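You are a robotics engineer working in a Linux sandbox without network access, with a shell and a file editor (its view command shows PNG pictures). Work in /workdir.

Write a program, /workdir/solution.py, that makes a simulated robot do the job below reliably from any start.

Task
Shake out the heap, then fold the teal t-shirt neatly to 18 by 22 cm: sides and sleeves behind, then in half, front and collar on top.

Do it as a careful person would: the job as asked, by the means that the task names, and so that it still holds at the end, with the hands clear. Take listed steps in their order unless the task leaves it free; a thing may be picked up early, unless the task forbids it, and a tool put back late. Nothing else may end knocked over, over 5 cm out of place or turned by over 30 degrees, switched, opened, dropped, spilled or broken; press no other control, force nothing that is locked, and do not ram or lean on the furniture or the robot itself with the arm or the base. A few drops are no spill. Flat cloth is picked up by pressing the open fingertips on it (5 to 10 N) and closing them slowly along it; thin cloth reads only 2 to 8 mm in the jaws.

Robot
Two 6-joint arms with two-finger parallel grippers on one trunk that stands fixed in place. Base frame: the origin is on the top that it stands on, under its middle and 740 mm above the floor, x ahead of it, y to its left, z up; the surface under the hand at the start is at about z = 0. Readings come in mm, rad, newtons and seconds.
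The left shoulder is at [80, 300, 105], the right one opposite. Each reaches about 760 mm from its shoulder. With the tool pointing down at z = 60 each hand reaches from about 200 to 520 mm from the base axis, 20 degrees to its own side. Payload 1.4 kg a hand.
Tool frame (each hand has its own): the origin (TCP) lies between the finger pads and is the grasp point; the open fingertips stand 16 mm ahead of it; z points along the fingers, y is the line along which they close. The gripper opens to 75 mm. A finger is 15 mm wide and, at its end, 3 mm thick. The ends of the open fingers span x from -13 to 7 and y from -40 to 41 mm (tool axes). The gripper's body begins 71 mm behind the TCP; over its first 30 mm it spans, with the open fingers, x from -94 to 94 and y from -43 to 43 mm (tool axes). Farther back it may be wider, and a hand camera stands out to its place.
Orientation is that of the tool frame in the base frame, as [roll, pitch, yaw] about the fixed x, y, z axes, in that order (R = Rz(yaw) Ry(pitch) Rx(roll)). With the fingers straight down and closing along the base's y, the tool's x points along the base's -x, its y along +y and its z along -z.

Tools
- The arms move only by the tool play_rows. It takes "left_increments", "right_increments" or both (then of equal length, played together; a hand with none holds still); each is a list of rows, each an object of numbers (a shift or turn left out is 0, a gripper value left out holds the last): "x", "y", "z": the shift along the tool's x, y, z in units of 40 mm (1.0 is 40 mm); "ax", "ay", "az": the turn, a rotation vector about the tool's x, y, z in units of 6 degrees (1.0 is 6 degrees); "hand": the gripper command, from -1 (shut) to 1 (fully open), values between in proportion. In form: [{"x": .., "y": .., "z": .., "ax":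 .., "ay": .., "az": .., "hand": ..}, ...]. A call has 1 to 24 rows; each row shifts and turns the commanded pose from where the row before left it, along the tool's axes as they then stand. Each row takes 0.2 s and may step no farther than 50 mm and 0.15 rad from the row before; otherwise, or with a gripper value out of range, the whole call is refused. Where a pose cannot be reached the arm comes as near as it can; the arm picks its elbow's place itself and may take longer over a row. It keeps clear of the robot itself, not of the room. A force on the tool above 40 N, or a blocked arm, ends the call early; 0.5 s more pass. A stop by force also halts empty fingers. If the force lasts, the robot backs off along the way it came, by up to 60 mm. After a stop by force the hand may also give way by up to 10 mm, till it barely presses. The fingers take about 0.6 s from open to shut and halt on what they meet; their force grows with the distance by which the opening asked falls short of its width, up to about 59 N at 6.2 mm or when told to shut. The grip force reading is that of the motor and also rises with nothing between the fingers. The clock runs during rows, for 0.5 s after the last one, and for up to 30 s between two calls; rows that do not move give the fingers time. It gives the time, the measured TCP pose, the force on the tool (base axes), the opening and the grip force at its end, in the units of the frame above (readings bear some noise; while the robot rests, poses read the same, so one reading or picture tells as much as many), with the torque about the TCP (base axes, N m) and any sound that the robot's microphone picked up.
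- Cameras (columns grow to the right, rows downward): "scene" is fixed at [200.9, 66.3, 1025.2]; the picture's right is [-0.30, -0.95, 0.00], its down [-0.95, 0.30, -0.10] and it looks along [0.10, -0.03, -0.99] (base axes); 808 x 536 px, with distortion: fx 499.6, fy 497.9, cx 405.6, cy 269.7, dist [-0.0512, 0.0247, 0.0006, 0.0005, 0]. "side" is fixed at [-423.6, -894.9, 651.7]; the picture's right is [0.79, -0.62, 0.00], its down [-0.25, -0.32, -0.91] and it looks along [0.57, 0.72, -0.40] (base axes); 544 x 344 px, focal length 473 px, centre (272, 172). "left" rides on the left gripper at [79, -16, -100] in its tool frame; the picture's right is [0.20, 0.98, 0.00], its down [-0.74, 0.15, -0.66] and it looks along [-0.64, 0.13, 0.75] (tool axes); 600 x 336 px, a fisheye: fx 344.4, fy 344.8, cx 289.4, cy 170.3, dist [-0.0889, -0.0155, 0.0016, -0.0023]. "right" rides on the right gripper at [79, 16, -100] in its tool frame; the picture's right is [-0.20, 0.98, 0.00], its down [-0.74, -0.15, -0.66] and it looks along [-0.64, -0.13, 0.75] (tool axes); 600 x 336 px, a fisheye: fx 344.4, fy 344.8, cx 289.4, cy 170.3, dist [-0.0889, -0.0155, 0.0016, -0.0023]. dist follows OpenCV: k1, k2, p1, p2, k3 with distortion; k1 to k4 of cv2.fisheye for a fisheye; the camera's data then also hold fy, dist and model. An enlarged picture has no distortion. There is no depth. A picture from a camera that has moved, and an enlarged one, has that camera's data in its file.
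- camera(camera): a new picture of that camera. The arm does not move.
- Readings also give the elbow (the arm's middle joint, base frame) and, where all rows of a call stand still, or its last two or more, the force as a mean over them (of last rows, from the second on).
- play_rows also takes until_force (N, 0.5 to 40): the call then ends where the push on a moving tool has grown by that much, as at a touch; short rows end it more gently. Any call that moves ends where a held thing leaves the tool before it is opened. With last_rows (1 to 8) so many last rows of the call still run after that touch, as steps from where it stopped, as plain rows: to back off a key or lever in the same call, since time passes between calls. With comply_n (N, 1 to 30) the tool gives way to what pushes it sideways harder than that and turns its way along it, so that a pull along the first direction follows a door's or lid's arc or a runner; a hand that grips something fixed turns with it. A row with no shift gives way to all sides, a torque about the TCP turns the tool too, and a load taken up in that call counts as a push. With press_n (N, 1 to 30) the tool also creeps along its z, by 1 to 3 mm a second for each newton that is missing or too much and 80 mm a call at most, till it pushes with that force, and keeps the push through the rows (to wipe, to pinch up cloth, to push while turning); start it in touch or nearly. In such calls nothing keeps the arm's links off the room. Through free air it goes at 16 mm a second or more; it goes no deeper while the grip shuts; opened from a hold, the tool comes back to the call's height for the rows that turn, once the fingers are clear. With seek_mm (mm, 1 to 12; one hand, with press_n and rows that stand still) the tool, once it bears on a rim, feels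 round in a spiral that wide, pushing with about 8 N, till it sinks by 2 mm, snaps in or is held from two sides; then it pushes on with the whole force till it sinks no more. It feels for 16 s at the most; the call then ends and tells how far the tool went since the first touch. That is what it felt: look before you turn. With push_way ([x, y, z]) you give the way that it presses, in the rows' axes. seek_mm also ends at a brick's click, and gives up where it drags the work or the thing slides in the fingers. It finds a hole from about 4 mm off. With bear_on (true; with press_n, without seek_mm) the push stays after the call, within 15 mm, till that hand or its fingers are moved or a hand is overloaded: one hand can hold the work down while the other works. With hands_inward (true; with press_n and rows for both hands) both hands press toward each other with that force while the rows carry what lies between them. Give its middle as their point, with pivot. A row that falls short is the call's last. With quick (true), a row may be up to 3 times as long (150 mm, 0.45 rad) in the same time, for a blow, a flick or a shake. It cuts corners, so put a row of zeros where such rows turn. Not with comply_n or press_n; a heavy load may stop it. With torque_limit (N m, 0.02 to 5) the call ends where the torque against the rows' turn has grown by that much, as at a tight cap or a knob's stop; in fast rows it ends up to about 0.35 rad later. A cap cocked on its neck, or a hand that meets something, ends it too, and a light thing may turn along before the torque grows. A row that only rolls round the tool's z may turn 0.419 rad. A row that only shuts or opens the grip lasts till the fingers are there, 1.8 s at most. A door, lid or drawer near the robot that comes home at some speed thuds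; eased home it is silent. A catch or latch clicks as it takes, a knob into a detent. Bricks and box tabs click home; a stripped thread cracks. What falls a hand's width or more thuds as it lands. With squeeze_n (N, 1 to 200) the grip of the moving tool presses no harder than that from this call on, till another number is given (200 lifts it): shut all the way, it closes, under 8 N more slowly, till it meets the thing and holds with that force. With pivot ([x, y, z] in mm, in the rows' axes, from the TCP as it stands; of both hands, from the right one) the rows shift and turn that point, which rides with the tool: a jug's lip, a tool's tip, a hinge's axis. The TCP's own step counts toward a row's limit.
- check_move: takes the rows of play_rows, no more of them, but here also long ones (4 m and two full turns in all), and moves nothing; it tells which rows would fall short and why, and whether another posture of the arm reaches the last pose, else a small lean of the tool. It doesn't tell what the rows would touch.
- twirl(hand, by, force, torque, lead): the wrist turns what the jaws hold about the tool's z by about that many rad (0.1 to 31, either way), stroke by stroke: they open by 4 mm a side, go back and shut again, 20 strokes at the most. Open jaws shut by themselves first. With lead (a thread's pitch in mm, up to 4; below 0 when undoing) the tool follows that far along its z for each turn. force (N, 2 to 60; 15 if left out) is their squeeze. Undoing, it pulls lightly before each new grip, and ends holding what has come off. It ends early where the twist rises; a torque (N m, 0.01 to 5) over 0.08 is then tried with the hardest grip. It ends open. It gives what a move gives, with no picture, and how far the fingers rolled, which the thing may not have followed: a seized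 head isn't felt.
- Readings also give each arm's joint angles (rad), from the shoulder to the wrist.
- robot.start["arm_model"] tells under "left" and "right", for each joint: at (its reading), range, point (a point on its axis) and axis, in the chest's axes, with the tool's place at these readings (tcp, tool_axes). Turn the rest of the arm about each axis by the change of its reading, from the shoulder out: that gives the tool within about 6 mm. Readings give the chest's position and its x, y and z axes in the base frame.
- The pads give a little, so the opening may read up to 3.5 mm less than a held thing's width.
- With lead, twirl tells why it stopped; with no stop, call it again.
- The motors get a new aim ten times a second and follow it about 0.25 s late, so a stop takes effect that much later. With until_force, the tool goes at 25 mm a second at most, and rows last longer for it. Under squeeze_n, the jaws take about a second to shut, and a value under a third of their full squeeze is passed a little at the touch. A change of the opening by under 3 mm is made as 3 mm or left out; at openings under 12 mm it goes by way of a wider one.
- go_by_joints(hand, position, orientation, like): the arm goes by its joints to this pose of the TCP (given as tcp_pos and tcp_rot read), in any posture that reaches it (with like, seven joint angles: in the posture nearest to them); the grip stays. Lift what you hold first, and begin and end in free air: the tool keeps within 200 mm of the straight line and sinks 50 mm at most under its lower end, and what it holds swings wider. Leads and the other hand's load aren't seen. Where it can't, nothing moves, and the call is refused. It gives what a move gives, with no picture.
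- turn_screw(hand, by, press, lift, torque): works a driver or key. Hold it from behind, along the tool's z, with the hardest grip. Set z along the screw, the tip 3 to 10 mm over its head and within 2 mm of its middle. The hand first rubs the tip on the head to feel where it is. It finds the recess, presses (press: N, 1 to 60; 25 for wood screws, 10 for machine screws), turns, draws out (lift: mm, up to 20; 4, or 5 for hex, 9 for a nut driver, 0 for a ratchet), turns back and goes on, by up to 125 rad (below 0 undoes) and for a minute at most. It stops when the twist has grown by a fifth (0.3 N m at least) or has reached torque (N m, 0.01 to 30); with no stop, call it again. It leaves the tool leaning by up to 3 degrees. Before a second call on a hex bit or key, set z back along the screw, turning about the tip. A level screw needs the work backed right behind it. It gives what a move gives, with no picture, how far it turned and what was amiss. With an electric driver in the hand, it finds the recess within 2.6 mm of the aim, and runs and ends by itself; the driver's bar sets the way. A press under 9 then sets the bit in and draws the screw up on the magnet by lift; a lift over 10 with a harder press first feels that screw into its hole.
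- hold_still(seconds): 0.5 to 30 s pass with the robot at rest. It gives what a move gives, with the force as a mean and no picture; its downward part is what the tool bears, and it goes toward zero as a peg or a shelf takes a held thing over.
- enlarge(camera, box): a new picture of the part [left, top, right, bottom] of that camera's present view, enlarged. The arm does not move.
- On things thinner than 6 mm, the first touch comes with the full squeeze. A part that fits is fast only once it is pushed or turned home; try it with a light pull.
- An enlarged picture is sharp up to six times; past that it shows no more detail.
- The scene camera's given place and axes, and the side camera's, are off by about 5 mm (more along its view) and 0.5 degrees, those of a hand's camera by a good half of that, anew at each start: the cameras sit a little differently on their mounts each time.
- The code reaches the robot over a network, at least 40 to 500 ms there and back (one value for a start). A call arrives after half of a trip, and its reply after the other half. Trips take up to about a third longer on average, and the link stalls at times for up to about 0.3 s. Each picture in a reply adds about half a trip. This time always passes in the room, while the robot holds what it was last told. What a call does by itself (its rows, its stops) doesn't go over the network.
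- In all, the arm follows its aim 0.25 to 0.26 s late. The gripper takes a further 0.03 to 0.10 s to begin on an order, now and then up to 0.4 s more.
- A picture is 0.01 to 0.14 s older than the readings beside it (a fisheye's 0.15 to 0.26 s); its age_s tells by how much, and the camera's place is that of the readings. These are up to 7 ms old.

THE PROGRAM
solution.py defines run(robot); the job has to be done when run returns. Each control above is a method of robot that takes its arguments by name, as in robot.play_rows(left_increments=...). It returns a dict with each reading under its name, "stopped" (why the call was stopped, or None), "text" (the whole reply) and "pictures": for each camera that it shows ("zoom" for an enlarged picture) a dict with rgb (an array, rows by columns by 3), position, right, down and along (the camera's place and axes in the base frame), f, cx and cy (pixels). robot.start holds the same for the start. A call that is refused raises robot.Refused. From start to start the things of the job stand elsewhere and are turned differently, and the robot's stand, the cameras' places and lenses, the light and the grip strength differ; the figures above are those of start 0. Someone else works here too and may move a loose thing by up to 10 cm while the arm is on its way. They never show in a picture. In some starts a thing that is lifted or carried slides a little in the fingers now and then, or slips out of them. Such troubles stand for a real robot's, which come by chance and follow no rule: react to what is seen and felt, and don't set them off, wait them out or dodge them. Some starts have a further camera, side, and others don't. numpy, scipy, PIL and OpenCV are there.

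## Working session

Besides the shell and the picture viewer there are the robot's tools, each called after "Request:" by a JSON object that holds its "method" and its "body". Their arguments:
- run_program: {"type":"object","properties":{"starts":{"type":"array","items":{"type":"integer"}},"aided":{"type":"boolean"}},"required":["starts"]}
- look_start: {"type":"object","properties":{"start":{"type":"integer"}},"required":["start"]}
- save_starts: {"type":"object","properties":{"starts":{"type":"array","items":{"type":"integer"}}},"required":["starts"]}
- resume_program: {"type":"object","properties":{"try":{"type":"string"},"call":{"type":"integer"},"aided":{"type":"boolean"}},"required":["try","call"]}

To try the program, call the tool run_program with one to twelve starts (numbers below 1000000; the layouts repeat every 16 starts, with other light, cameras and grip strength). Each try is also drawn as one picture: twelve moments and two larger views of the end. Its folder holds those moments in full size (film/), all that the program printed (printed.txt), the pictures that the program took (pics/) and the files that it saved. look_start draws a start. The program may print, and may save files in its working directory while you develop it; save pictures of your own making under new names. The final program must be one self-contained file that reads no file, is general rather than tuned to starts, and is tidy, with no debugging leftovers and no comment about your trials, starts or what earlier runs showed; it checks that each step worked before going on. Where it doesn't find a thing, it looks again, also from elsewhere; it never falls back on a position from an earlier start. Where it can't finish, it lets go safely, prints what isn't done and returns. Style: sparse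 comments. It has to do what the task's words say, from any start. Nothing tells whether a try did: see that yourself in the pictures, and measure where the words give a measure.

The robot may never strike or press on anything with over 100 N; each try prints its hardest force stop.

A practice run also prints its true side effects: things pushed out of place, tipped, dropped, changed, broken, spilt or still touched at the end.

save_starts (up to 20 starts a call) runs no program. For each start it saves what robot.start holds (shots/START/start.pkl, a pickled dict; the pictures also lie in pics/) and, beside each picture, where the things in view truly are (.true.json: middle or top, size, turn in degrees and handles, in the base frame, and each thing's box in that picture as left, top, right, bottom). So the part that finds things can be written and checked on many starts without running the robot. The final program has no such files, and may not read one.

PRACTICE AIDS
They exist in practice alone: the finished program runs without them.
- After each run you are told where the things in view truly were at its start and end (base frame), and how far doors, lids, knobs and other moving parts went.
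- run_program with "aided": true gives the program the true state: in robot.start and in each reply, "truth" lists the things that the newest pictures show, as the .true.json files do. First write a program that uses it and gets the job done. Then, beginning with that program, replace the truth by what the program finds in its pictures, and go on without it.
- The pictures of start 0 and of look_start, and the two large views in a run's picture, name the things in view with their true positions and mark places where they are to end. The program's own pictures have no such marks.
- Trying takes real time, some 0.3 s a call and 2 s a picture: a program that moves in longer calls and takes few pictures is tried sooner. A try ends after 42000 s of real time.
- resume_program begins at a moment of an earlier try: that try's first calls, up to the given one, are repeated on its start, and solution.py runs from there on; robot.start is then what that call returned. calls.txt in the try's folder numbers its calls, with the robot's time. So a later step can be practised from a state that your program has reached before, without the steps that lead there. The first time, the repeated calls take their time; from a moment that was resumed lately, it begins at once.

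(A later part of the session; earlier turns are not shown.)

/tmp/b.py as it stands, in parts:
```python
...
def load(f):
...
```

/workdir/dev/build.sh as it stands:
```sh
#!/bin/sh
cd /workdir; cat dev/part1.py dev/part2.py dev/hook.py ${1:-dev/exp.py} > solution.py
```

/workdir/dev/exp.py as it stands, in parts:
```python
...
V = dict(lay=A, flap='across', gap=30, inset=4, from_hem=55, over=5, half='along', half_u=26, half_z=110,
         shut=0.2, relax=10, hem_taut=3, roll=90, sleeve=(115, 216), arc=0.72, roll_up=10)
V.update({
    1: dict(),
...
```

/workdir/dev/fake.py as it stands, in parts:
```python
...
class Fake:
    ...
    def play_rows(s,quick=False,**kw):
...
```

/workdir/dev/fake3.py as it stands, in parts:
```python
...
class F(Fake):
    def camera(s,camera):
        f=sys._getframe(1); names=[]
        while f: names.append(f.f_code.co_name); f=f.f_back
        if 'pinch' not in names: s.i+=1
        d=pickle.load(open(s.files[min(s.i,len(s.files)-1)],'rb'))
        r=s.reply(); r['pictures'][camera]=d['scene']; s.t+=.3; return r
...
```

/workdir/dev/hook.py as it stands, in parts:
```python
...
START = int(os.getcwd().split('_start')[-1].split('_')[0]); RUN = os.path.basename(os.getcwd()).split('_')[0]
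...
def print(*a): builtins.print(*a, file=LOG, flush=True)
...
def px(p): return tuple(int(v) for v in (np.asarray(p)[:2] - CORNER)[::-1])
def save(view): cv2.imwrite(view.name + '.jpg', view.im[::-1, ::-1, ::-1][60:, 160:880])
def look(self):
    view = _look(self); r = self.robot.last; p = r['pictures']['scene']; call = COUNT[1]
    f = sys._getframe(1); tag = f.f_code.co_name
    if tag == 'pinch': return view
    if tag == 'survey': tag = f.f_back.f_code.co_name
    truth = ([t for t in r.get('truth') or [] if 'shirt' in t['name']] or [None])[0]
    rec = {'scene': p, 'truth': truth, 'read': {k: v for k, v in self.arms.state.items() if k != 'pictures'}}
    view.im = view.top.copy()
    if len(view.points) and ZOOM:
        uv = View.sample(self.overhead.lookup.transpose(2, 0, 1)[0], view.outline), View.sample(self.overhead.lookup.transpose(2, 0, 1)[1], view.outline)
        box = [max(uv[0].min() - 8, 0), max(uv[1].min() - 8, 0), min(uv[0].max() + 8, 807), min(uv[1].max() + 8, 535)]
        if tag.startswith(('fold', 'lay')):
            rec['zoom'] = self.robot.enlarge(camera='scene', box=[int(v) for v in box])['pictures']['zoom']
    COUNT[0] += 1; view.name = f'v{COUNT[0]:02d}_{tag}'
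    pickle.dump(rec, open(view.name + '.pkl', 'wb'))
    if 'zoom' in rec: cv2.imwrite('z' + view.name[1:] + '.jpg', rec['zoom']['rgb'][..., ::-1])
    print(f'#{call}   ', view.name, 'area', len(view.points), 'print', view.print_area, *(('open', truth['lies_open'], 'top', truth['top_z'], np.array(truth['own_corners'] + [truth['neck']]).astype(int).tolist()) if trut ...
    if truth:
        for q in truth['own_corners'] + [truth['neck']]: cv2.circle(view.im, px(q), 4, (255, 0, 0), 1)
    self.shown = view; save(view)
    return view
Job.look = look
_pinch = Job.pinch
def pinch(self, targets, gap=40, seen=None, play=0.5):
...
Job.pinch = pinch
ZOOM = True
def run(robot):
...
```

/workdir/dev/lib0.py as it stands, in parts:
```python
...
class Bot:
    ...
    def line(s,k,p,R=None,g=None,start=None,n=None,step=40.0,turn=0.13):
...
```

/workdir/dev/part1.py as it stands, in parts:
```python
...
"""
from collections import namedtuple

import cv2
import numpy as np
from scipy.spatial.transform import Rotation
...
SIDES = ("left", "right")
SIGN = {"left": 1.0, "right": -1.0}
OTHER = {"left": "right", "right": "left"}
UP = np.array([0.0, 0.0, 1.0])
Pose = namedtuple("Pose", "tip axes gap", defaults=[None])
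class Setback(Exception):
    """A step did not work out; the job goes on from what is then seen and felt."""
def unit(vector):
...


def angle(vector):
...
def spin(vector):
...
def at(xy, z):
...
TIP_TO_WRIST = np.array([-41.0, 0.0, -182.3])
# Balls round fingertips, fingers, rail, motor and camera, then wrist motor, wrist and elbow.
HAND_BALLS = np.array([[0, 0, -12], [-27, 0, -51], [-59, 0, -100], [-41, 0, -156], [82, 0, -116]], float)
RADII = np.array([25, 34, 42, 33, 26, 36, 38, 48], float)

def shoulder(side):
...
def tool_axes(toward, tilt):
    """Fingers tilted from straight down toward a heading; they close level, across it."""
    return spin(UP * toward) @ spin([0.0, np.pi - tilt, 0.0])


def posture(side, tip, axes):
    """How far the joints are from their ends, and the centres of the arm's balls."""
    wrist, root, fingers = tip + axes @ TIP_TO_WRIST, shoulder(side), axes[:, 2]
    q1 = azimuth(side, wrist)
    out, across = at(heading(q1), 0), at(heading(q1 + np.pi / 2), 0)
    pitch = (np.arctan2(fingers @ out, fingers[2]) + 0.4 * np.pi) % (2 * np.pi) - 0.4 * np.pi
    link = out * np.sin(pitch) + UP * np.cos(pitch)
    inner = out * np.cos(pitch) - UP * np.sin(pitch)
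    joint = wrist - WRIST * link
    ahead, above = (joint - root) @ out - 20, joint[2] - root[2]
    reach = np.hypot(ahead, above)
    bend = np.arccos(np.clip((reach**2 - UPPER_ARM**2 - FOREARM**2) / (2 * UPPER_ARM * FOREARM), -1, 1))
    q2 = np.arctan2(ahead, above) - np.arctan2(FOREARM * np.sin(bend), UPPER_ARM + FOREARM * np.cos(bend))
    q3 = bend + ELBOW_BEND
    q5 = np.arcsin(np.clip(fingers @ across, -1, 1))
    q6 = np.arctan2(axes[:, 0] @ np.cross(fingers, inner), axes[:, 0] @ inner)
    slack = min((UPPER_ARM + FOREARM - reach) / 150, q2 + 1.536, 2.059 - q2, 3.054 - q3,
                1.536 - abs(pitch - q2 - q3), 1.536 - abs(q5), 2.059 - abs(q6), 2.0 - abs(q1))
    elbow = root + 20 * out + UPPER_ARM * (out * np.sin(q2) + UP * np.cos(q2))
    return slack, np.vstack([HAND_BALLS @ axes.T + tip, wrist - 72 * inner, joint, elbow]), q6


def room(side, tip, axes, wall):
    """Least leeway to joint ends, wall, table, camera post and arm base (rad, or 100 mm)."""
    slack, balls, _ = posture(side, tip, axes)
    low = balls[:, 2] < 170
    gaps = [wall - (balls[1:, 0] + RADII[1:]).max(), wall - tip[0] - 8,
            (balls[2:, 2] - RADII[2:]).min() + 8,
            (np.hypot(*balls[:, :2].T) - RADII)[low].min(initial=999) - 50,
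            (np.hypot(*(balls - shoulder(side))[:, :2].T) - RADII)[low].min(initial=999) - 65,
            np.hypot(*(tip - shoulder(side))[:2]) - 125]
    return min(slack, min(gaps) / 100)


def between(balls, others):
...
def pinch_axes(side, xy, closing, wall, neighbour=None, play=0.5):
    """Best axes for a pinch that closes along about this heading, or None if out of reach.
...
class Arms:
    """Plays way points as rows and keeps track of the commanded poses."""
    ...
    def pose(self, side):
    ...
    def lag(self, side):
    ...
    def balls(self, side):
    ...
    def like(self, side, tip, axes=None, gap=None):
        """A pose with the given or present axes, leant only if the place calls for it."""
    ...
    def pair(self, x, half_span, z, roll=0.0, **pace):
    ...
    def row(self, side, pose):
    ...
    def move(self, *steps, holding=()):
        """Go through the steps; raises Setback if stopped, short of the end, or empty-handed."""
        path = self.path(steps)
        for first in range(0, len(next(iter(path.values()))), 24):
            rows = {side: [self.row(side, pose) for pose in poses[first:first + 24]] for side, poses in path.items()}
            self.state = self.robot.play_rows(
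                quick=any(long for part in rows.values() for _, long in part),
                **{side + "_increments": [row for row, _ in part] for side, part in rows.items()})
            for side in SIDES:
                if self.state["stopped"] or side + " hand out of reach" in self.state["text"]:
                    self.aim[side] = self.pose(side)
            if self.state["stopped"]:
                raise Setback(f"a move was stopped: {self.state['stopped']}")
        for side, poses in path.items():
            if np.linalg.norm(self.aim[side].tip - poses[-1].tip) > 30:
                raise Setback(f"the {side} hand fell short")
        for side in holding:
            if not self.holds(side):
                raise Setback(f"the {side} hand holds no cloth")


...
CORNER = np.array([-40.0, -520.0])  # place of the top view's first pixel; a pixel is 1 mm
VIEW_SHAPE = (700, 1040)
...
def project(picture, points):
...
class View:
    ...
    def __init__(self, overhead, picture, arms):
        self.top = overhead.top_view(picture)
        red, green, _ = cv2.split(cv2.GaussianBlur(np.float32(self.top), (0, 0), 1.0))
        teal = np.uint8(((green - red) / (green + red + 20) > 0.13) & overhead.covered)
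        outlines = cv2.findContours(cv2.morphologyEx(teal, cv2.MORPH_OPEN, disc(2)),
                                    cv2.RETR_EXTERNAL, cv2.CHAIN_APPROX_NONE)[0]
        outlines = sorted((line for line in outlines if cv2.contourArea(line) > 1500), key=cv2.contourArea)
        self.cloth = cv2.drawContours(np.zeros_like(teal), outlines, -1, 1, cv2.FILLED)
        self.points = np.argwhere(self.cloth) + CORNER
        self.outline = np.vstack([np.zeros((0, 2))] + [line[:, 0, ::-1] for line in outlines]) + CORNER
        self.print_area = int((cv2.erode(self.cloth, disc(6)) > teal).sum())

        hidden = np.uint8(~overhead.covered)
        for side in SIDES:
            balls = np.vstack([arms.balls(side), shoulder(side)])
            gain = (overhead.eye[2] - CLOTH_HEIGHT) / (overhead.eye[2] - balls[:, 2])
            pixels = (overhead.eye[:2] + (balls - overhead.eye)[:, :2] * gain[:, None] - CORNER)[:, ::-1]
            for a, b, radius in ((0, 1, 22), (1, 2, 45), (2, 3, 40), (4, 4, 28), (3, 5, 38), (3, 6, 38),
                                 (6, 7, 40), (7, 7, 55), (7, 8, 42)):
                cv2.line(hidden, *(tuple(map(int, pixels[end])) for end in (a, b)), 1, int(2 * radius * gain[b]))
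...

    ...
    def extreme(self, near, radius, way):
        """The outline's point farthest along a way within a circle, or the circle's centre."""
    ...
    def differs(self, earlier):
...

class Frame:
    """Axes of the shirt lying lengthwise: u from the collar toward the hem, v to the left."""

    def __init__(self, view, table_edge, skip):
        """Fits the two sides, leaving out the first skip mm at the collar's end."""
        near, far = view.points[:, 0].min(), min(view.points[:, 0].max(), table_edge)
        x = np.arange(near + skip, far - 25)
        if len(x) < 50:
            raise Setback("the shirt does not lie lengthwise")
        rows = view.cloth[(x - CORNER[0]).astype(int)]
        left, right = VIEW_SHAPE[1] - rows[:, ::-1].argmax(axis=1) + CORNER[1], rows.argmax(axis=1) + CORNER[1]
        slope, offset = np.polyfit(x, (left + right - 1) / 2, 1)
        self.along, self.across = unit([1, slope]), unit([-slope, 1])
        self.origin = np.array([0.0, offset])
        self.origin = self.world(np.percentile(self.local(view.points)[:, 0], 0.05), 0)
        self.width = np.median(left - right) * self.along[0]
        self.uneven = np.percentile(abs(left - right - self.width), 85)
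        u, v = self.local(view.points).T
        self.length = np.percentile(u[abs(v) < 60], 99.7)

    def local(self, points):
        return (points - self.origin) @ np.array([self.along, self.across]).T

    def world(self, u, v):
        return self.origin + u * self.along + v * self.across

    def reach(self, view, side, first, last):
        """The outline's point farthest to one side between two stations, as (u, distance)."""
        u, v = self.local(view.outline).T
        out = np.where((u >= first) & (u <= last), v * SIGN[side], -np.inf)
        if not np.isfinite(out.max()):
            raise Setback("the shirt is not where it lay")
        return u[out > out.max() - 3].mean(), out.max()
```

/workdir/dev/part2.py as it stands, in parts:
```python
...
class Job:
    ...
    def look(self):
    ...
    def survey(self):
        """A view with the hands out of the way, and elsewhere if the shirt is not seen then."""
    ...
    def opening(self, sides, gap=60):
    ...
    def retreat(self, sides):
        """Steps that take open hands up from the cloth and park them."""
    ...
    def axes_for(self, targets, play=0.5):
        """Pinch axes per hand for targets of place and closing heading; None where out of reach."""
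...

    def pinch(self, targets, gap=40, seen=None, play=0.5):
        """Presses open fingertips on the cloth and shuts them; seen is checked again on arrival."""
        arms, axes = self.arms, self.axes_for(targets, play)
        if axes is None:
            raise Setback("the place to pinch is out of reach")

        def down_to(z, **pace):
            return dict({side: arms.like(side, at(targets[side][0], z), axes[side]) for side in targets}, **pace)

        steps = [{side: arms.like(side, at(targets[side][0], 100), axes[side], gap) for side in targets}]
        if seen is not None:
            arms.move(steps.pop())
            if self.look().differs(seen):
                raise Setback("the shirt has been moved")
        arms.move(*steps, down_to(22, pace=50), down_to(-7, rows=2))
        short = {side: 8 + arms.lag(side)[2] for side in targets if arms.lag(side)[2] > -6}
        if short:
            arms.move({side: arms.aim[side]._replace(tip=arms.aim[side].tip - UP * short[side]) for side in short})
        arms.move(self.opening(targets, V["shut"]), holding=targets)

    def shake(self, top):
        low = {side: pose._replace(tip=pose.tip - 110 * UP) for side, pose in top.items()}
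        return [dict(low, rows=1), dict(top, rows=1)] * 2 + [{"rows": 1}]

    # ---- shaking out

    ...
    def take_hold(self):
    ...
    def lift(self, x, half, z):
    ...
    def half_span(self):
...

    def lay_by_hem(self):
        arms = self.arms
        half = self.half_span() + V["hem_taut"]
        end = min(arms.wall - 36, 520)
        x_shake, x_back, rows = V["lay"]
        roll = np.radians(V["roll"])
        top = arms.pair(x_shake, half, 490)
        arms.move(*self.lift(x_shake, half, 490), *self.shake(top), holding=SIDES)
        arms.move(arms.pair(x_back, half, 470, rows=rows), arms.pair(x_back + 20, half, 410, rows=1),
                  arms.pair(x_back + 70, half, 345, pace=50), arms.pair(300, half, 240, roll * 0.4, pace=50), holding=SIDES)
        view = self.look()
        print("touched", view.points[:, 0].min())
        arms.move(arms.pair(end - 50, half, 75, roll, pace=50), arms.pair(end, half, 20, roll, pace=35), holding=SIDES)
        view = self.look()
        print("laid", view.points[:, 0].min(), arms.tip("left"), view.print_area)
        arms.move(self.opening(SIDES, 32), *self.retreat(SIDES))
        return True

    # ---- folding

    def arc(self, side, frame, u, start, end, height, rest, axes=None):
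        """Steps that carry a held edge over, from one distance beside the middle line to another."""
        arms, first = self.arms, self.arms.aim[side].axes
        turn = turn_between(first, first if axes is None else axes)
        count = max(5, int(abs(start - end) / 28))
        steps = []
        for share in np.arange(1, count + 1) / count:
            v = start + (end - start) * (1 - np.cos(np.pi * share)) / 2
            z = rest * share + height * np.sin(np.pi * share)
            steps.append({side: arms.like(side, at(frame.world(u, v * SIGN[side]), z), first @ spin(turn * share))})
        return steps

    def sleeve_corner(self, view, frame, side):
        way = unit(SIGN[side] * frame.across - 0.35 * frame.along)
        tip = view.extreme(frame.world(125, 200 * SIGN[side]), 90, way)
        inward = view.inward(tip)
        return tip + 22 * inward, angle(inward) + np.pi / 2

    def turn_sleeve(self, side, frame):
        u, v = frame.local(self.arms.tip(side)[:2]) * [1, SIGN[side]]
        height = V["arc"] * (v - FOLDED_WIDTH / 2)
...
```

View /tmp/m.png

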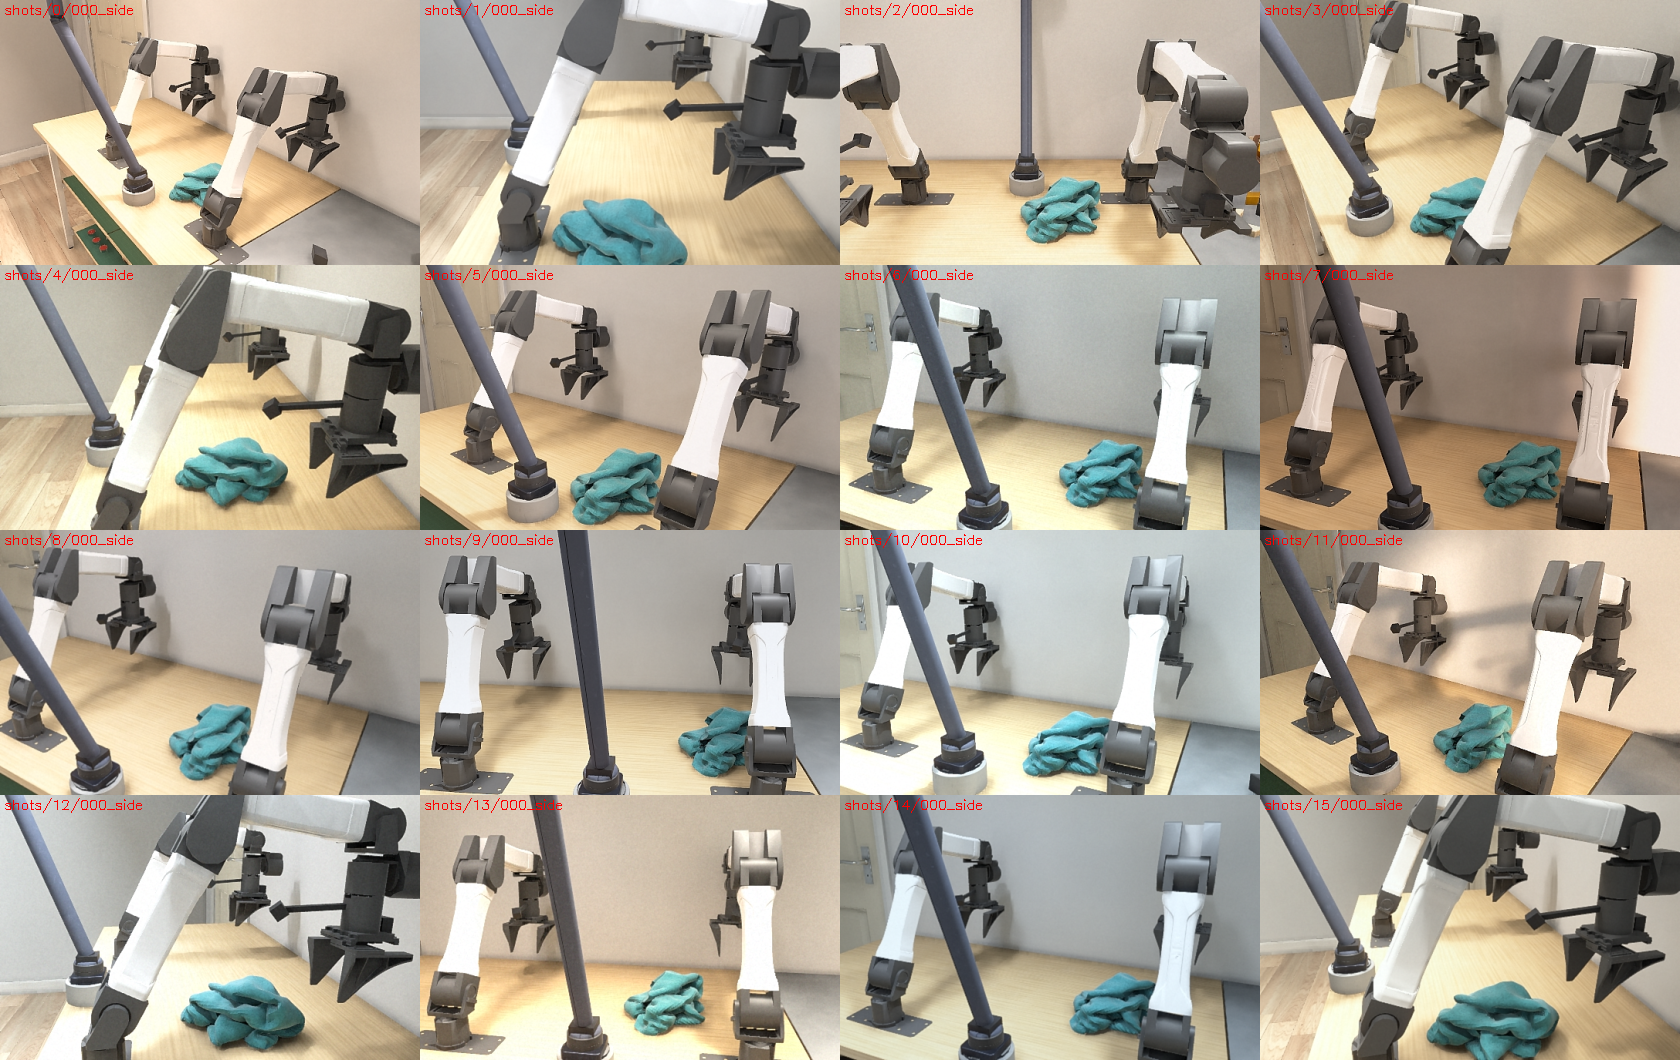

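```bash
cd /workdir; cp dev/part1.py dev/part1_v1.py; cp dev/part2.py dev/part2_v1.py; python3 - <<'EOF'
p=open('dev/part1.py').read()
p=p.replace('''import cv2
import numpy''','''import re

import cv2
import numpy''').replace('''from collections import namedtuple

import re
''','''import re
from collections import namedtuple
''')
p=p.replace('''    return spin(UP * toward) @ spin([0.0, np.pi - tilt, 0.0])

''','''    return spin(UP * toward) @ spin([0.0, np.pi - tilt, 0.0])


def mirrored_axes(side, toward, tilt, roll):
    """Tool axes from degrees as they are for the left hand; the right hand gets their mirror image."""
    toward, tilt, roll = np.radians([toward * SIGN[side], tilt, roll * SIGN[side]])
    return tool_axes(toward, tilt) @ spin(UP * roll)

''')
p=p.replace('''2.059 - abs(q6), 2.0 - abs(q1))''','''2.059 - abs(q6), 2.0 - abs(q1),
                ((wrist - root) @ out - 25) / 150)''')
old=p[p.index('            rows = {side: [self.row(side, pose) for pose in poses[first'):p.index('        for side in holding:')]
new='''            rows = {side: [self.row(side, pose) for pose in poses[first:first + 24]] for side, poses in path.items()}
            self.state = self.robot.play_rows(
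                quick=any(long for part in rows.values() for _, long in part),
                **{side + "_increments": [row for row, _ in part] for side, part in rows.items()})
            short = re.search(r"(left|right) hand out of reach\\D*(\\d+)", self.state["text"])
            if self.state["stopped"] or short:
                for side, poses in path.items():
                    played = short and side != short[1] and not self.state["stopped"]
                    self.aim[side] = poses[first + int(short[2]) - 1]._replace(gap=None) if played else self.pose(side)
                if any(np.linalg.norm(self.aim[side].tip - poses[-1].tip) > 25 for side, poses in path.items()) or not short:
                    raise Setback(f"a move ended early: {self.state['stopped'] or short[0]}")
'''
p=p.replace(old,new)
old=p[p.index('class Frame:'):]
new='''class Frame:
    """Axes of the shirt lying lengthwise: s from the hem toward the collar, v to the left."""

    def __init__(self, view, table_edge, first, last):
        """Fits the two sides between two distances from the hem."""
        x = view.points[:, 0].min() + np.arange(first, last)
        x = x[x < min(view.points[:, 0].max(), table_edge) - 25]
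        if len(x) < 50:
            raise Setback("the shirt does not lie lengthwise")
        rows = view.cloth[(x - CORNER[0]).astype(int)]
        left, right = VIEW_SHAPE[1] - rows[:, ::-1].argmax(axis=1) + CORNER[1], rows.argmax(axis=1) + CORNER[1]
        slope, offset = np.polyfit(x, (left + right - 1) / 2, 1)
        self.along, self.across = unit([1, slope]), unit([-slope, 1])
        self.origin = np.array([0.0, offset])
        s, v = self.local(view.points).T
        hem, collar = np.percentile(s[abs(v) < 70], [0.5, 99.8])
        self.origin, self.length = self.world(hem, 0), collar - hem
        self.width = np.median(left - right) * self.along[0]
        self.uneven = np.percentile(abs(left - right - self.width), 85)

    def local(self, points):
        return (points - self.origin) @ np.array([self.along, self.across]).T

    def world(self, s, v):
        return self.origin + s * self.along + v * self.across

    def reach(self, view, side, first, last):
        """The outline's point farthest to one side between two stations, as (s, distance)."""
        s, v = self.local(view.outline).T
        out = np.where((s >= first) & (s <= last), v * SIGN[side], -np.inf)
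        if not np.isfinite(out.max()):
            raise Setback("the shirt is not where it lay")
        return s[out > out.max() - 3].mean(), out.max()
'''
p=p.replace(old,new)
open('dev/part1.py','w').write(p)

p=open('dev/part2.py').read()
old=p[p.index('    def pinch(self'):p.index('    def shake(self')]
new='''    def pinch(self, targets, gap=40, seen=None, play=0.5):
        axes = self.axes_for(targets, play)
        if axes is None:
            raise Setback("the place to pinch is out of reach")
        self.grasp({side: Pose(at(targets[side][0], 0), axes[side], gap) for side in targets}, seen)

    def grasp(self, poses, seen=None):
        """Presses open fingertips on the cloth and shuts them; seen is checked again on arrival."""
        arms = self.arms

        def down_to(z, **pace):
            return dict({side: arms.like(side, tip + z * UP, axes, gap) for side, (tip, axes, gap) in poses.items()}, **pace)

        steps = [down_to(100)]
        if seen is not None:
            arms.move(steps.pop())
            if self.look().differs(seen):
                raise Setback("the shirt has been moved")
        arms.move(*steps, down_to(22, pace=50), down_to(-7, rows=2))
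        short = {side: 8 + arms.lag(side)[2] for side in poses if arms.lag(side)[2] > -6}
        if short:
            arms.move({side: arms.aim[side]._replace(tip=arms.aim[side].tip - UP * short[side]) for side in short})
        arms.move(self.opening(poses, 0), holding=poses)

'''
p=p.replace(old,new)
old=p[p.index('    def lay_by_hem(self'):]
new='''    def lay_by_hem(self):
        """Shakes the shirt by its hem and lays it down collar first, backing toward the robot."""
        arms = self.arms
        half = self.half_span() + V["hem_taut"]
        far, near = V["far"], V["near"]
        top = arms.pair(330, half, 490)
        arms.move(*self.lift(330, half, 490), *self.shake(top), holding=SIDES)

        def end(x, z, gap=None, **pace):
            return dict({side: arms.like(side, [x, half * SIGN[side], z], mirrored_axes(side, -50, 0, 0), gap)
                         for side in SIDES}, **pace)

        arms.move(arms.pair(far, half, 470, rows=4), arms.pair(far, half, 440, rows=2), arms.pair(far - 35, half, 385, pace=45),
                  arms.pair(300, half, 215, pace=45), end(near + 50, 45, pace=45), end(near, 10, pace=30), end(near, -2), holding=SIDES)
        self.look()
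        arms.move(dict(self.opening(SIDES, 38), rows=1), *self.retreat(SIDES))
        return True

    # ---- folding

    def sleeve_corner(self, view, frame, side):
        way = unit(SIGN[side] * frame.across + 0.35 * frame.along)
        tip = view.extreme(frame.world(frame.length - 125, 200 * SIGN[side]), 90, way)
        inward = view.inward(tip)
        return tip + 22 * inward, angle(inward) + np.pi / 2

    def fold_side(self, side, frame):
        """The near hand turns the side's edge over while the far hand turns the sleeve."""
        arms, view, helper, sign = self.arms, self.survey(), OTHER[side], SIGN[side]
        W = V[side]
        s = W["s"]
        edge = frame.reach(view, side, s - 8, s + 8)[1]
        place, closing = self.sleeve_corner(view, frame, side)
        sleeve = pinch_axes(side, place, closing, arms.wall)
        if sleeve is None:
            raise Setback("the sleeve is out of reach")
        toward = np.degrees(angle(frame.along)) * SIGN[helper] - 90
        self.grasp({side: Pose(at(place, 0), sleeve, 40),
                    helper: Pose(at(frame.world(s, (edge - W["inset"]) * sign), 0), mirrored_axes(helper, toward, 0, W["roll"]), W["gap"])}, view)
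        start = frame.local(place) * [1, sign]
        end = np.array([frame.length - W["sleeve"][0], W["sleeve"][1]])
        steps = []
        for share in np.linspace(0, 1, 13)[1:]:
            across, up = (1 - np.cos(np.pi * share)) / 2, np.sin(np.pi * share)
            v = edge - W["inset"] + (W["end"] - edge + W["inset"]) * across
            steps.append({side: arms.like(side, at(frame.world(*(start + (end - start) * across) * [1, sign]), 85 * up + 22 * share),
                                          spin(at(frame.along, 0) * sign * np.radians(W["twist"]) * share) @ sleeve),
                          helper: arms.like(helper, at(frame.world(s, v * sign), W["high"] * up + W["z"] * share),
                                            mirrored_axes(helper, toward, W["tilt"] * min(1, 1.2 * share), W["roll"]))})
        arms.move(*steps, holding=SIDES)
        self.look()
        tip, axes, _ = arms.aim[helper]
        arms.move(self.opening(SIDES, 26), {helper: Pose(tip - 45 * axes[:, 2], axes), "pace": 20})
        arms.move(*self.retreat(SIDES))

    def fold_in_half(self):
        """Both hands take the shoulders by their edges and roll over with them."""
        arms, view = self.arms, self.survey()
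        frame = Frame(view, self.edge, 30, 400)
        print("strip", frame.origin, frame.along, frame.width, frame.uneven, frame.length)
        s = frame.length - V["half_u"]
        v = {side: frame.reach(view, side, s - 5, s + 5)[1] - V["half_inset"] for side in SIDES}
        turn = spin(UP * angle(frame.along))
        postures = np.array([[-30, 32, -35], [-55, 70, 25], [-78, 42, 90]])

        def poses(share, s, z, gap=None):
            angles = [np.interp(share, [0, 0.5, 1], column) for column in postures.T]
            return {side: arms.like(side, at(frame.world(s, v[side] * SIGN[side]), z), turn @ mirrored_axes(side, *angles), gap)
                    for side in SIDES}

        self.grasp(poses(0, s, 0, 44), view)
        end = V["half_u"] + V["half_end"]
        steps = [poses(share, s + (end - s) * (1 - np.cos(np.pi * share)) / 2, 40 * share + V["half_z"] * np.sin(np.pi * share))
                 for share in np.linspace(0, 1, 21)[1:]]
        arms.move(*steps, holding=SIDES)
        self.look()
        arms.move(self.opening(SIDES, 36), dict({side: arms.like(side, tip - 45 * axes[:, 2]) for side, (tip, axes, _) in arms.aim.items()}, pace=20))
        view = self.survey()
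        print("folded", cv2.minAreaRect(np.float32(view.points)), len(view.points), view.print_area)
'''
p=p.replace(old,new)
open('dev/part2.py','w').write(p)

p=open('dev/hook.py').read()
old=p[p.index('_pinch = Job.pinch'):p.index('ZOOM = True')]
new='''_grasp = Job.grasp
def grasp(self, poses, seen=None):
    for k, (tip, axes, gap) in poses.items():
        d = axes[:2, 1]; xy = tip[:2]
        cv2.line(self.shown.im, px(xy + gap / 2 * d), px(xy - gap / 2 * d), (255, 255, 0), 2)
        print('    pinch', k, xy, 'closing %.0f' % np.degrees(angle(d)), 'fingers', axes[:, 2])
    save(self.shown)
    return _grasp(self, poses, seen)
Job.grasp = grasp
_path = Arms.path
def path(self, steps):
    out = _path(self, steps); least = 999
    for i in range(len(next(iter(out.values())))):
        now = {k: out[k][i] if k in out else self.aim[k] for k in SIDES}
        least = min(least, between(*(posture(k, *now[k][:2])[1] for k in SIDES)))
        for k in out:
            m = room(k, *now[k][:2], self.wall)
            if m < 0.0: print('    ? room', k, i, now[k].tip, round(m, 2))
    if least < 15: print('    ? arms apart', round(least))
    return out
Arms.path = path
'''
p=p.replace(old,new).replace("if tag == 'pinch': return view","if tag == 'grasp': return view")
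open('dev/hook.py','w').write(p)
open('dev/exp.py','w').write('''V = dict(relax=10, hem_taut=6, far=505, near=90, half_u=48, half_inset=14, half_end=0, half_z=150,
         left=dict(s=60, inset=16, gap=34, roll=0, tilt=50, end=42, high=35, z=22, sleeve=(120, -20), twist=25),
         right=dict(s=75, inset=24, gap=28, roll=90, tilt=68, end=62, high=25, z=22, sleeve=(120, -20), twist=0))
def experiment(job):
    LIMIT[0] = job.arms.state['clock'] + 100
    job.take_hold(); job.lay_by_hem()
    frame = Frame(job.survey(), job.edge, 25, 200)
    print('frame', frame.origin, frame.along, frame.width, frame.uneven, frame.length)
    for side in SIDES: job.fold_side(side, frame)
    job.fold_in_half()
''')
p=open('dev/fake3.py').read().replace("'pinch' not in","'grasp' not in"); open('dev/fake3.py','w').write(p)
EOF
cat > dev/synth.py <<'EOF'
"""paints flat teal shapes into a start's scene picture: synth.py START -> /tmp/synth_{flat,strip}.pkl"""
import sys,pickle
exec(open('/workdir/dev/part1.py').read())
no=int(sys.argv[1]); hem=float(sys.argv[2]) if len(sys.argv)>2 else 72
pic=pickle.load(open(f'/workdir/shots/{no}/start.pkl','rb'))['pictures']['scene']
half={'flat':[(0,156),(250,150),(240,185),(305,195),(400,138),(438,53),(420,0)],'strip':[(0,90),(420,90),(438,53),(420,0)]}
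for k,h in half.items():
    pts=np.array([(hem+s,v,5) for s,v in h]+[(hem+s,-v,5) for s,v in h[::-1]],float)
    q=dict(pic); rgb=pic['rgb'].copy(); f=rgb.astype(float); rgb[(f[...,1]-f[...,0])/(f[...,1]+f[...,0]+20)>0.05]=(200,170,120)
    cv2.fillPoly(rgb,[project(pic,pts[None])[0].round().astype(np.int32)],(50,130,130)); q['rgb']=rgb
    pickle.dump({'scene':q},open(f'/tmp/synth_{k}.pkl','wb'))
EOF
sh dev/build.sh; python3 dev/synth.py 4; F=/tmp/synth_flat.pkl; S=/tmp/synth_strip.pkl; python3 dev/fake3.py 4 runs/009_start4/v05*.pkl $F $F $F $F $F $F $S 2>&1 | cut -c1-150 | grep -v ' area '
```

```text
   FAKE unreachable left [152.  -5.  45.] [-1.26 -0.12  3.09 -1.   -0.28  1.69] -0.03
began 20:28:47 /tmp/fake/x_start4 {'relax': 10, 'hem_taut': 6, 'far': 505, 'near': 90, 'half_u': 48, 'half_inset': 14, 'half_end': 0, 'half_z': 150, '
#1 [1.5|0] survey l [290 410 165] e[0 0 0] F[0 0 0] o75.0 f0 | r [ 290 -410  165] e[0 0 0] F[0 0 0] o75.0 f0
    pinch left [293.54 142.55] closing 40 fingers [ 0. -0. -1.]
    pinch right [ 273.02 -134.03] closing 130 fingers [ 0.  0. -1.]
#3 [3.7|1] grasp l [294 143 100] e[0 0 0] F[0 0 0] o40.0 f0 | r [ 273 -134  100] e[0 0 0] F[0 0 0] o40.0 f0
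#5 [5.5|1] grasp l [294 143   2] e[0 0 9] F[0 0 0] o40.0 f0 | r [ 273 -134    2] e[0 0 9] F[0 0 0] o40.0 f0
#6 [6.4|1] grasp l [294 143   2] e[0 0 9] F[0 0 0] o4 f0 | r [ 273 -134    2] e[0 0 9] F[0 0 0] o4 f0
#7 [9.9|1] lay_by_hem l [330 145 490] e[0 0 0] F[0 0 0] o4 f0 | r [ 330 -145  490] e[0 0 0] F[0 0 0] o4 f0
#8 [15.4|1] lay_by_hem l [ 90 145   2] e[0 0 4] F[0 0 0] o4 f0 | r [  90 -145    2] e[0 0 4] F[0 0 0] o4 f0
    ? room left 5 [156.67 233.11 128.33] -0.07
    ? room right 5 [ 156.67 -233.11  128.33] -0.07
#11 [18.7|1] lay_by_hem l [290 410 165] e[0 0 0] F[0 0 0] o75.0 f0 | r [ 290 -410  165] e[0 0 0] F[0 0 0] o75.0 f0
frame [74.01  0.39] [1. 0.] 307.99996691555117 3.9999669155511697 433.9637853956368
    pinch left [374.59 173.02] closing -12 fingers [-0. -0. -1.]
    pinch right [133.95 139.  ] closing -180 fingers [-0.  0. -1.]
    ? arms apart -16
#15 [22.3|1] grasp l [375 173 100] e[0 0 0] F[0 0 0] o40.0 f0 | r [134 139 100] e[0 0 0] F[0 0 0] o34.0 f0
    ? arms apart 10
#17 [24.1|1] grasp l [375 173   2] e[0 0 9] F[0 0 0] o40.0 f0 | r [134 139   2] e[0 0 9] F[0 0 0] o34.0 f0
#18 [25.0|1] grasp l [375 173   2] e[0 0 9] F[0 0 0] o4 f0 | r [134 139   2] e[0 0 9] F[0 0 0] o4 f0
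#19 [28.1|1] fold_side l [388 -19  22] e[0 0 0] F[0 0 0] o4 f0 | r [134  42  22] e[0 0 0] F[0 0 0] o4 f0
#22 [30.2|1] fold_side l [388 -19  22] e[0 0 0] F[0 0 0] o26.0 f0 | r [134   8  51] e[0 0 0] F[0 0 0] o26.0 f0
#23 [33.1|1] fold_side l [290 410 165] e[0 0 0] F[0 0 0] o75.0 f0 | r [ 290 -410  165] e[0 0 0] F[0 0 0] o75.0 f0
    pinch right [ 376.2 -173.1] closing -167 fingers [-0.  0. -1.]
    pinch left [ 149.07 -130.  ] closing -90 fingers [ 0. -0. -1.]
    ? arms apart 12
#26 [36.8|1] grasp l [ 149 -130  100] e[0 0 0] F[0 0 0] o28.0 f0 | r [ 376 -173  100] e[0 0 0] F[0 0 0] o40.0 f0
#28 [38.6|1] grasp l [ 149 -130    2] e[0 0 9] F[0 0 0] o28.0 f0 | r [ 376 -173    2] e[0 0 9] F[0 0 0] o40.0 f0
#29 [39.5|1] grasp l [ 149 -130    2] e[0 0 9] F[0 0 0] o4 f0 | r [ 376 -173    2] e[0 0 9] F[0 0 0] o4 f0
#30 [43.0|1] fold_side l [149 -62  22] e[0 0 0] F[0 0 0] o4 f0 | r [388  21  22] e[0 0 0] F[0 0 0] o4 f0
    ? room left 3 [149.02 -19.85  38.86] -0.13
#33 [45.1|1] fold_side l [149 -20  39] e[0 0 0] F[0 0 0] o26.0 f0 | r [388  21  22] e[0 0 0] F[0 0 0] o26.0 f0
#34 [48.6|1] fold_side l [290 410 165] e[0 0 0] F[0 0 0] o75.0 f0 | r [ 290 -410  165] e[0 0 0] F[0 0 0] o75.0 f0
strip [74.  0.] [1. 0.] 181.0 0.0 434.0
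    pinch left [460.  76.] closing 91 fingers [ 0.46 -0.26 -0.85]
    pinch right [460. -76.] closing 89 fingers [ 0.46  0.26 -0.85]
#37 [51.1|1] grasp l [460  76 100] e[0 0 0] F[0 0 0] o44.0 f0 | r [460 -76 100] e[0 0 0] F[0 0 0] o44.0 f0
#39 [52.9|1] grasp l [460  76   2] e[0 0 9] F[0 0 0] o44.0 f0 | r [460 -76   2] e[0 0 9] F[0 0 0] o44.0 f0
#40 [53.8|1] grasp l [460  76   2] e[0 0 9] F[0 0 0] o4 f0 | r [460 -76   2] e[0 0 9] F[0 0 0] o4 f0
#41 [58.5|1] fold_in_half l [122  76  40] e[0 0 0] F[0 0 0] o4 f0 | r [122 -76  40] e[0 0 0] F[0 0 0] o4 f0
#44 [60.6|1] fold_in_half l [116 105  73] e[0 0 0] F[0 0 0] o36.0 f0 | r [ 116 -105   73] e[0 0 0] F[0 0 0] o36.0 f0
#45 [64.1|1] survey l [290 410 165] e[0 0 0] F[0 0 0] o75.0 f0 | r [ 290 -410  165] e[0 0 0] F[0 0 0] o75.0 f0
folded ((292.0000305175781, -7.62939453125e-06), (179.99996948242188, 439.99993896484375), 90.0) 78140 0
```

```bash
cd /workdir; python3 - <<'EOF'
p=open('dev/part1.py').read()
p=p.replace('''# Balls round fingertips, fingers, rail, motor and camera, then wrist motor, wrist and elbow.''','''# Balls round fingertips, fingers, rail, motor and camera, then wrist motor, wrist, elbow and links.''')
p=p.replace("RADII = np.array([25, 34, 42, 33, 26, 36, 38, 48], float)","RADII = np.array([25, 34, 42, 33, 26, 36, 38, 48] + [32] * 6, float)")
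p=p.replace('''    return slack, np.vstack([HAND_BALLS @ axes.T + tip, wrist - 72 * inner, joint, elbow]), q6''','''    links = [elbow + np.outer([0.25, 0.5, 0.75], end - elbow) for end in (joint, root + 20 * out)]
    return slack, np.vstack([HAND_BALLS @ axes.T + tip, wrist - 72 * inner, joint, elbow, *links]), q6''')
p=p.replace("    low = balls[:, 2] < 170\n","    low = (balls[:, 2] < 170) & (np.arange(len(balls)) < 8)\n")
p=p.replace("balls = np.vstack([arms.balls(side), shoulder(side)])","balls = np.vstack([arms.balls(side)[:8], shoulder(side)])")
open('dev/part1.py','w').write(p)
EOF
cat > /tmp/k.py <<'EOF'
exec(open('/workdir/dev/part1.py').read())
np.set_printoptions(precision=2,suppress=True,linewidth=200)
r=np.radians
def bt(a,b):
    d=np.linalg.norm(a[:,None]-b,axis=2)-RADII[:,None]-RADII; i=np.unravel_index(d.argmin(),d.shape); return f"{d.min():.0f}({i[0]},{i[1]})"
for closing in (-12,45,90):
  sl=pinch_axes('left',np.array([375,173.]),r(closing),545)
  print('sleeve closing',closing, sl[:,0])
  for x in (135,160,190):
    for roll in (0,90,-90):
        out=[]
        for t in (0,10,20):
            a=mirrored_axes('right',-90,t,roll)
            out.append((t,round(room('right',np.array([x,135,0.]),a,545),2),[bt(posture('left',np.array([375,173,z*1.]),sl)[1],posture('right',np.array([x,135,z*1.]),a)[1]) for z in (0,55)]))
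        print(x,roll,out)
print('end')
for x in (135,160,190):
  for roll in (0,90,-90):
    print(x,roll,[(t,round(room('right',np.array([x,55,22.]),mirrored_axes('right',-90,t,roll),545),2),round(room('right',np.array([x,25,35.]),mirrored_axes('right',-90,t,roll),545),2)) for t in (50,60,70,78)])
EOF
python3 /tmp/k.py | sed 's/np.float64//g'
```

```text
sleeve closing -12 [ 0.21  0.98 -0.  ]
135 0 [(0, (0.2), ['-11(12,5)', '-27(12,5)']), (10, (0.48), ['-1(12,5)', '-4(11,5)']), (20, (0.6), ['28(12,5)', '22(11,5)'])]
135 90 [(0, (0.41), ['6(13,5)', '-2(12,5)']), (10, (0.41), ['34(12,5)', '31(12,5)']), (20, (0.34), ['65(12,5)', '64(11,5)'])]
135 -90 [(0, (0.37), ['40(12,5)', '27(8,6)']), (10, (0.5), ['60(12,5)', '41(9,5)']), (20, (0.33), ['70(9,5)', '49(9,5)'])]
160 0 [(0, (0.17), ['7(12,5)', '-1(12,5)']), (10, (0.44), ['16(12,5)', '9(11,5)']), (20, (0.63), ['40(12,5)', '28(8,5)'])]
160 90 [(0, (0.35), ['9(12,5)', '-1(12,5)']), (10, (0.35), ['33(12,5)', '31(11,5)']), (20, (0.34), ['55(2,4)', '55(2,4)'])]
160 -90 [(0, (0.34), ['25(9,6)', '14(9,6)']), (10, (0.63), ['53(9,5)', '28(9,5)']), (20, (0.47), ['59(10,5)', '38(9,5)'])]
190 0 [(0, (0.13), ['15(8,6)', '-11(8,6)']), (10, (0.4), ['36(9,6)', '24(8,5)']), (20, (0.63), ['42(9,5)', '18(9,5)'])]
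190 90 [(0, (0.29), ['21(12,5)', '15(12,5)']), (10, (0.27), ['24(2,4)', '24(2,4)']), (20, (0.27), ['25(2,4)', '25(2,4)'])]
190 -90 [(0, (0.29), ['9(9,6)', '-3(9,6)']), (10, (0.56), ['30(2,2)', '23(9,5)']), (20, (0.6), ['31(2,2)', '27(10,5)'])]
sleeve closing 45 [-0.71  0.71 -0.  ]
135 0 [(0, (0.2), ['-21(12,5)', '-36(12,5)']), (10, (0.48), ['-8(12,5)', '-13(11,5)']), (20, (0.6), ['23(12,5)', '15(11,5)'])]
135 90 [(0, (0.41), ['7(13,5)', '2(12,5)']), (10, (0.41), ['35(12,5)', '34(12,5)']), (20, (0.34), ['66(12,5)', '66(11,5)'])]
135 -90 [(0, (0.37), ['29(12,5)', '16(11,5)']), (10, (0.5), ['50(12,5)', '37(11,5)']), (20, (0.33), ['79(12,5)', '59(8,5)'])]
160 0 [(0, (0.17), ['-6(12,5)', '-14(12,5)']), (10, (0.44), ['5(12,5)', '-8(11,5)']), (20, (0.63), ['33(12,5)', '19(11,5)'])]
160 90 [(0, (0.35), ['5(12,5)', '-4(12,5)']), (10, (0.35), ['30(12,5)', '28(11,5)']), (20, (0.34), ['62(12,5)', '58(11,5)'])]
160 -90 [(0, (0.34), ['42(8,6)', '26(8,6)']), (10, (0.63), ['62(9,5)', '37(8,5)']), (20, (0.47), ['70(9,5)', '50(9,5)'])]
190 0 [(0, (0.13), ['18(11,6)', '-6(7,6)']), (10, (0.4), ['30(12,5)', '13(11,5)']), (20, (0.63), ['50(11,5)', '21(8,5)'])]
190 90 [(0, (0.29), ['12(12,5)', '5(11,5)']), (10, (0.27), ['36(12,5)', '27(11,5)']), (20, (0.27), ['67(12,5)', '57(11,5)'])]
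190 -90 [(0, (0.29), ['27(9,6)', '16(9,6)']), (10, (0.56), ['48(9,5)', '24(9,5)']), (20, (0.6), ['57(9,5)', '37(9,5)'])]
sleeve closing 90 [-1.  0. -0.]
135 0 [(0, (0.2), ['-19(12,5)', '-33(12,5)']), (10, (0.48), ['-3(12,5)', '-6(11,5)']), (20, (0.6), ['29(12,5)', '23(11,5)'])]
135 90 [(0, (0.41), ['11(13,5)', '8(12,5)']), (10, (0.41), ['42(12,5)', '40(12,5)']), (20, (0.34), ['57(4,4)', '57(4,4)'])]
135 -90 [(0, (0.37), ['31(12,5)', '20(11,5)']), (10, (0.5), ['47(4,2)', '42(11,5)']), (20, (0.33), ['56(4,2)', '56(4,2)'])]
160 0 [(0, (0.17), ['-6(12,5)', '-13(12,5)']), (10, (0.44), ['8(12,5)', '-3(11,5)']), (20, (0.63), ['37(12,5)', '26(11,5)'])]
160 90 [(0, (0.35), ['10(12,5)', '2(12,5)']), (10, (0.35), ['25(4,4)', '25(4,4)']), (20, (0.34), ['41(4,4)', '41(4,4)'])]
160 -90 [(0, (0.34), ['17(4,2)', '17(4,2)']), (10, (0.63), ['26(4,2)', '26(4,2)']), (20, (0.47), ['38(4,2)', '38(4,2)'])]
190 0 [(0, (0.13), ['20(12,5)', '3(7,6)']), (10, (0.4), ['31(12,5)', '15(11,5)']), (20, (0.63), ['36(4,2)', '31(8,5)'])]
190 90 [(0, (0.29), ['-9(4,4)', '-9(4,4)']), (10, (0.27), ['10(4,4)', '10(4,4)']), (20, (0.27), ['29(4,4)', '29(4,4)'])]
190 -90 [(0, (0.29), ['-8(4,2)', '-8(4,2)']), (10, (0.56), ['5(4,2)', '5(4,2)']), (20, (0.6), ['19(4,2)', '19(4,2)'])]
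end
135 0 [(50, (0.16), (0.29)), (60, (-0.09), (0.04)), (70, (-0.33), (-0.2)), (78, (-0.52), (-0.39))]
135 90 [(50, (-0.13), (-0.0)), (60, (-0.1), (0.04)), (70, (-0.07), (-0.15)), (78, (-0.33), (-0.41))]
135 -90 [(50, (-0.13), (0.07)), (60, (-0.06), (0.16)), (70, (-0.0), (0.09)), (78, (-0.1), (-0.08))]
160 0 [(50, (0.16), (0.29)), (60, (-0.09), (0.04)), (70, (-0.33), (-0.2)), (78, (-0.52), (-0.39))]
160 90 [(50, (0.11), (0.21)), (60, (0.14), (0.11)), (70, (0.08), (-0.07)), (78, (-0.28), (-0.32))]
160 -90 [(50, (0.09), (0.25)), (60, (0.14), (0.28)), (70, (0.19), (0.16)), (78, (-0.01), (0.03))]
190 0 [(50, (0.16), (0.29)), (60, (-0.09), (0.04)), (70, (-0.33), (-0.2)), (78, (-0.52), (-0.39))]
190 90 [(50, (0.23), (0.19)), (60, (0.23), (0.15)), (70, (0.12), (0.03)), (78, (-0.19), (-0.2))]
190 -90 [(50, (0.37), (0.49)), (60, (0.38), (0.37)), (70, (0.22), (0.25)), (78, (0.09), (0.15))]
```

```bash
cd /workdir; python3 - <<'EOF'
p=open('dev/part2.py').read()
p=p.replace("def grasp(self, poses, seen=None):","def grasp(self, poses, seen=None, over=100):").replace("steps = [down_to(100)]","steps = [down_to(over)]")
p=p.replace('''mirrored_axes(helper, toward, 0, W["roll"]), W["gap"])}, view)''','''mirrored_axes(helper, toward, W["tilt0"], W["roll"]), W["gap"])}, view, 55)''')
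p=p.replace('''W["tilt"] * min(1, 1.2 * share)''','''W["tilt0"] + (W["tilt"] - W["tilt0"]) * min(1, 1.2 * share)''')
p=p.replace('''{helper: Pose(tip - 45 * axes[:, 2], axes), "pace": 20}''','''{helper: arms.like(helper, tip - 40 * axes[:, 2] + 8 * UP), "pace": 20}''')
p=p.replace('''        arms.move(dict(self.opening(SIDES, 38), rows=1), *self.retreat(SIDES))''','''        arms.move(self.opening(SIDES, 38), end(near + 10, 60, pace=40), arms.pair(230, 220, 120), *self.retreat(SIDES)[1:])''')
open('dev/part2.py','w').write(p)
p=open('dev/hook.py').read()
p=p.replace("def grasp(self, poses, seen=None):","def grasp(self, poses, *a):").replace("_grasp(self, poses, seen)","_grasp(self, poses, *a)")
open('dev/hook.py','w').write(p)
p=open('dev/exp.py').read()
p=p.replace("left=dict(s=60, inset=16, gap=34, roll=0,","left=dict(s=80, inset=16, gap=34, roll=0, tilt0=18,").replace("right=dict(s=75, inset=24, gap=28, roll=90,","right=dict(s=88, inset=24, gap=28, roll=-90, tilt0=3,")
open('dev/exp.py','w').write(p)
EOF
sh dev/build.sh; F=/tmp/synth_flat.pkl; S=/tmp/synth_strip.pkl; python3 dev/fake3.py 4 runs/009_start4/v05*.pkl $F $F $F $F $F $F $S 2>&1 | cut -c1-150 | grep -v ' area ' | grep -E '\?|FAKE|Error|Trace|folded|fold_side'
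```

```text
#19 [27.9|1] fold_side l [388 -19  22] e[0 0 0] F[0 0 0] o4 f0 | r [154  42  22] e[0 0 0] F[0 0 0] o4 f0
#22 [30.0|1] fold_side l [388 -19  22] e[0 0 0] F[0 0 0] o26.0 f0 | r [154  12  56] e[0 0 0] F[0 0 0] o26.0 f0
#23 [32.9|1] fold_side l [290 410 165] e[0 0 0] F[0 0 0] o75.0 f0 | r [ 290 -410  165] e[0 0 0] F[0 0 0] o75.0 f0
#30 [41.8|1] fold_side l [162 -62  22] e[0 0 0] F[0 0 0] o4 f0 | r [388  21  22] e[0 0 0] F[0 0 0] o4 f0
#33 [43.9|1] fold_side l [162 -24  45] e[0 0 0] F[0 0 0] o26.0 f0 | r [388  21  22] e[0 0 0] F[0 0 0] o26.0 f0
#34 [47.0|1] fold_side l [290 410 165] e[0 0 0] F[0 0 0] o75.0 f0 | r [ 290 -410  165] e[0 0 0] F[0 0 0] o75.0 f0
folded ((292.0000305175781, -7.62939453125e-06), (179.99996948242188, 439.99993896484375), 90.0) 78140 0
```

Request:
{"method": "resume_program", "body": {"try": "009_start4", "call": 27, "aided": true}}

```text
start 4: the program ran to its end; ended at 109 s after 39 calls; force stops 0; side effects: tee is still touched; picture: runs/012_start4/film.png
truly, at the start (base frame, mm): teal t-shirt middle [280.0, -130.0, 32.0], its own corners (two of the hem, then the upper outer ends) [[256.0, -158.0, 2.0], [264.0, -99.0, 1.0], [247.0, -41.0, 1.0], [327.0, -174.0, 1.0]], the middle of its top edge [294.0, -106.0, 61.0], 19% lying open; black diamond middle [260.0, -567.0, 17.0], turned -106.0 degrees; beige diamond middle [185.0, -567.0, 8.0], turned -68.0 degrees; gold diamond middle [260.0, -652.0, 13.0], turned -64.0 degrees; beige diamond middle [110.0, -567.0, 8.0], turned -94.0 degrees; black diamond middle [185.0, -652.0, 17.0], turned -111.0 degrees
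truly, at the end (base frame, mm): teal t-shirt middle [272.0, 12.0, 15.0], its own corners (two of the hem, then the upper outer ends) [[101.0, 96.0, 9.0], [86.0, -118.0, 17.0], [351.0, 59.0, 21.0], [352.0, 24.0, 14.0]], the middle of its top edge [463.0, 6.0, 17.0], 34% lying open
```

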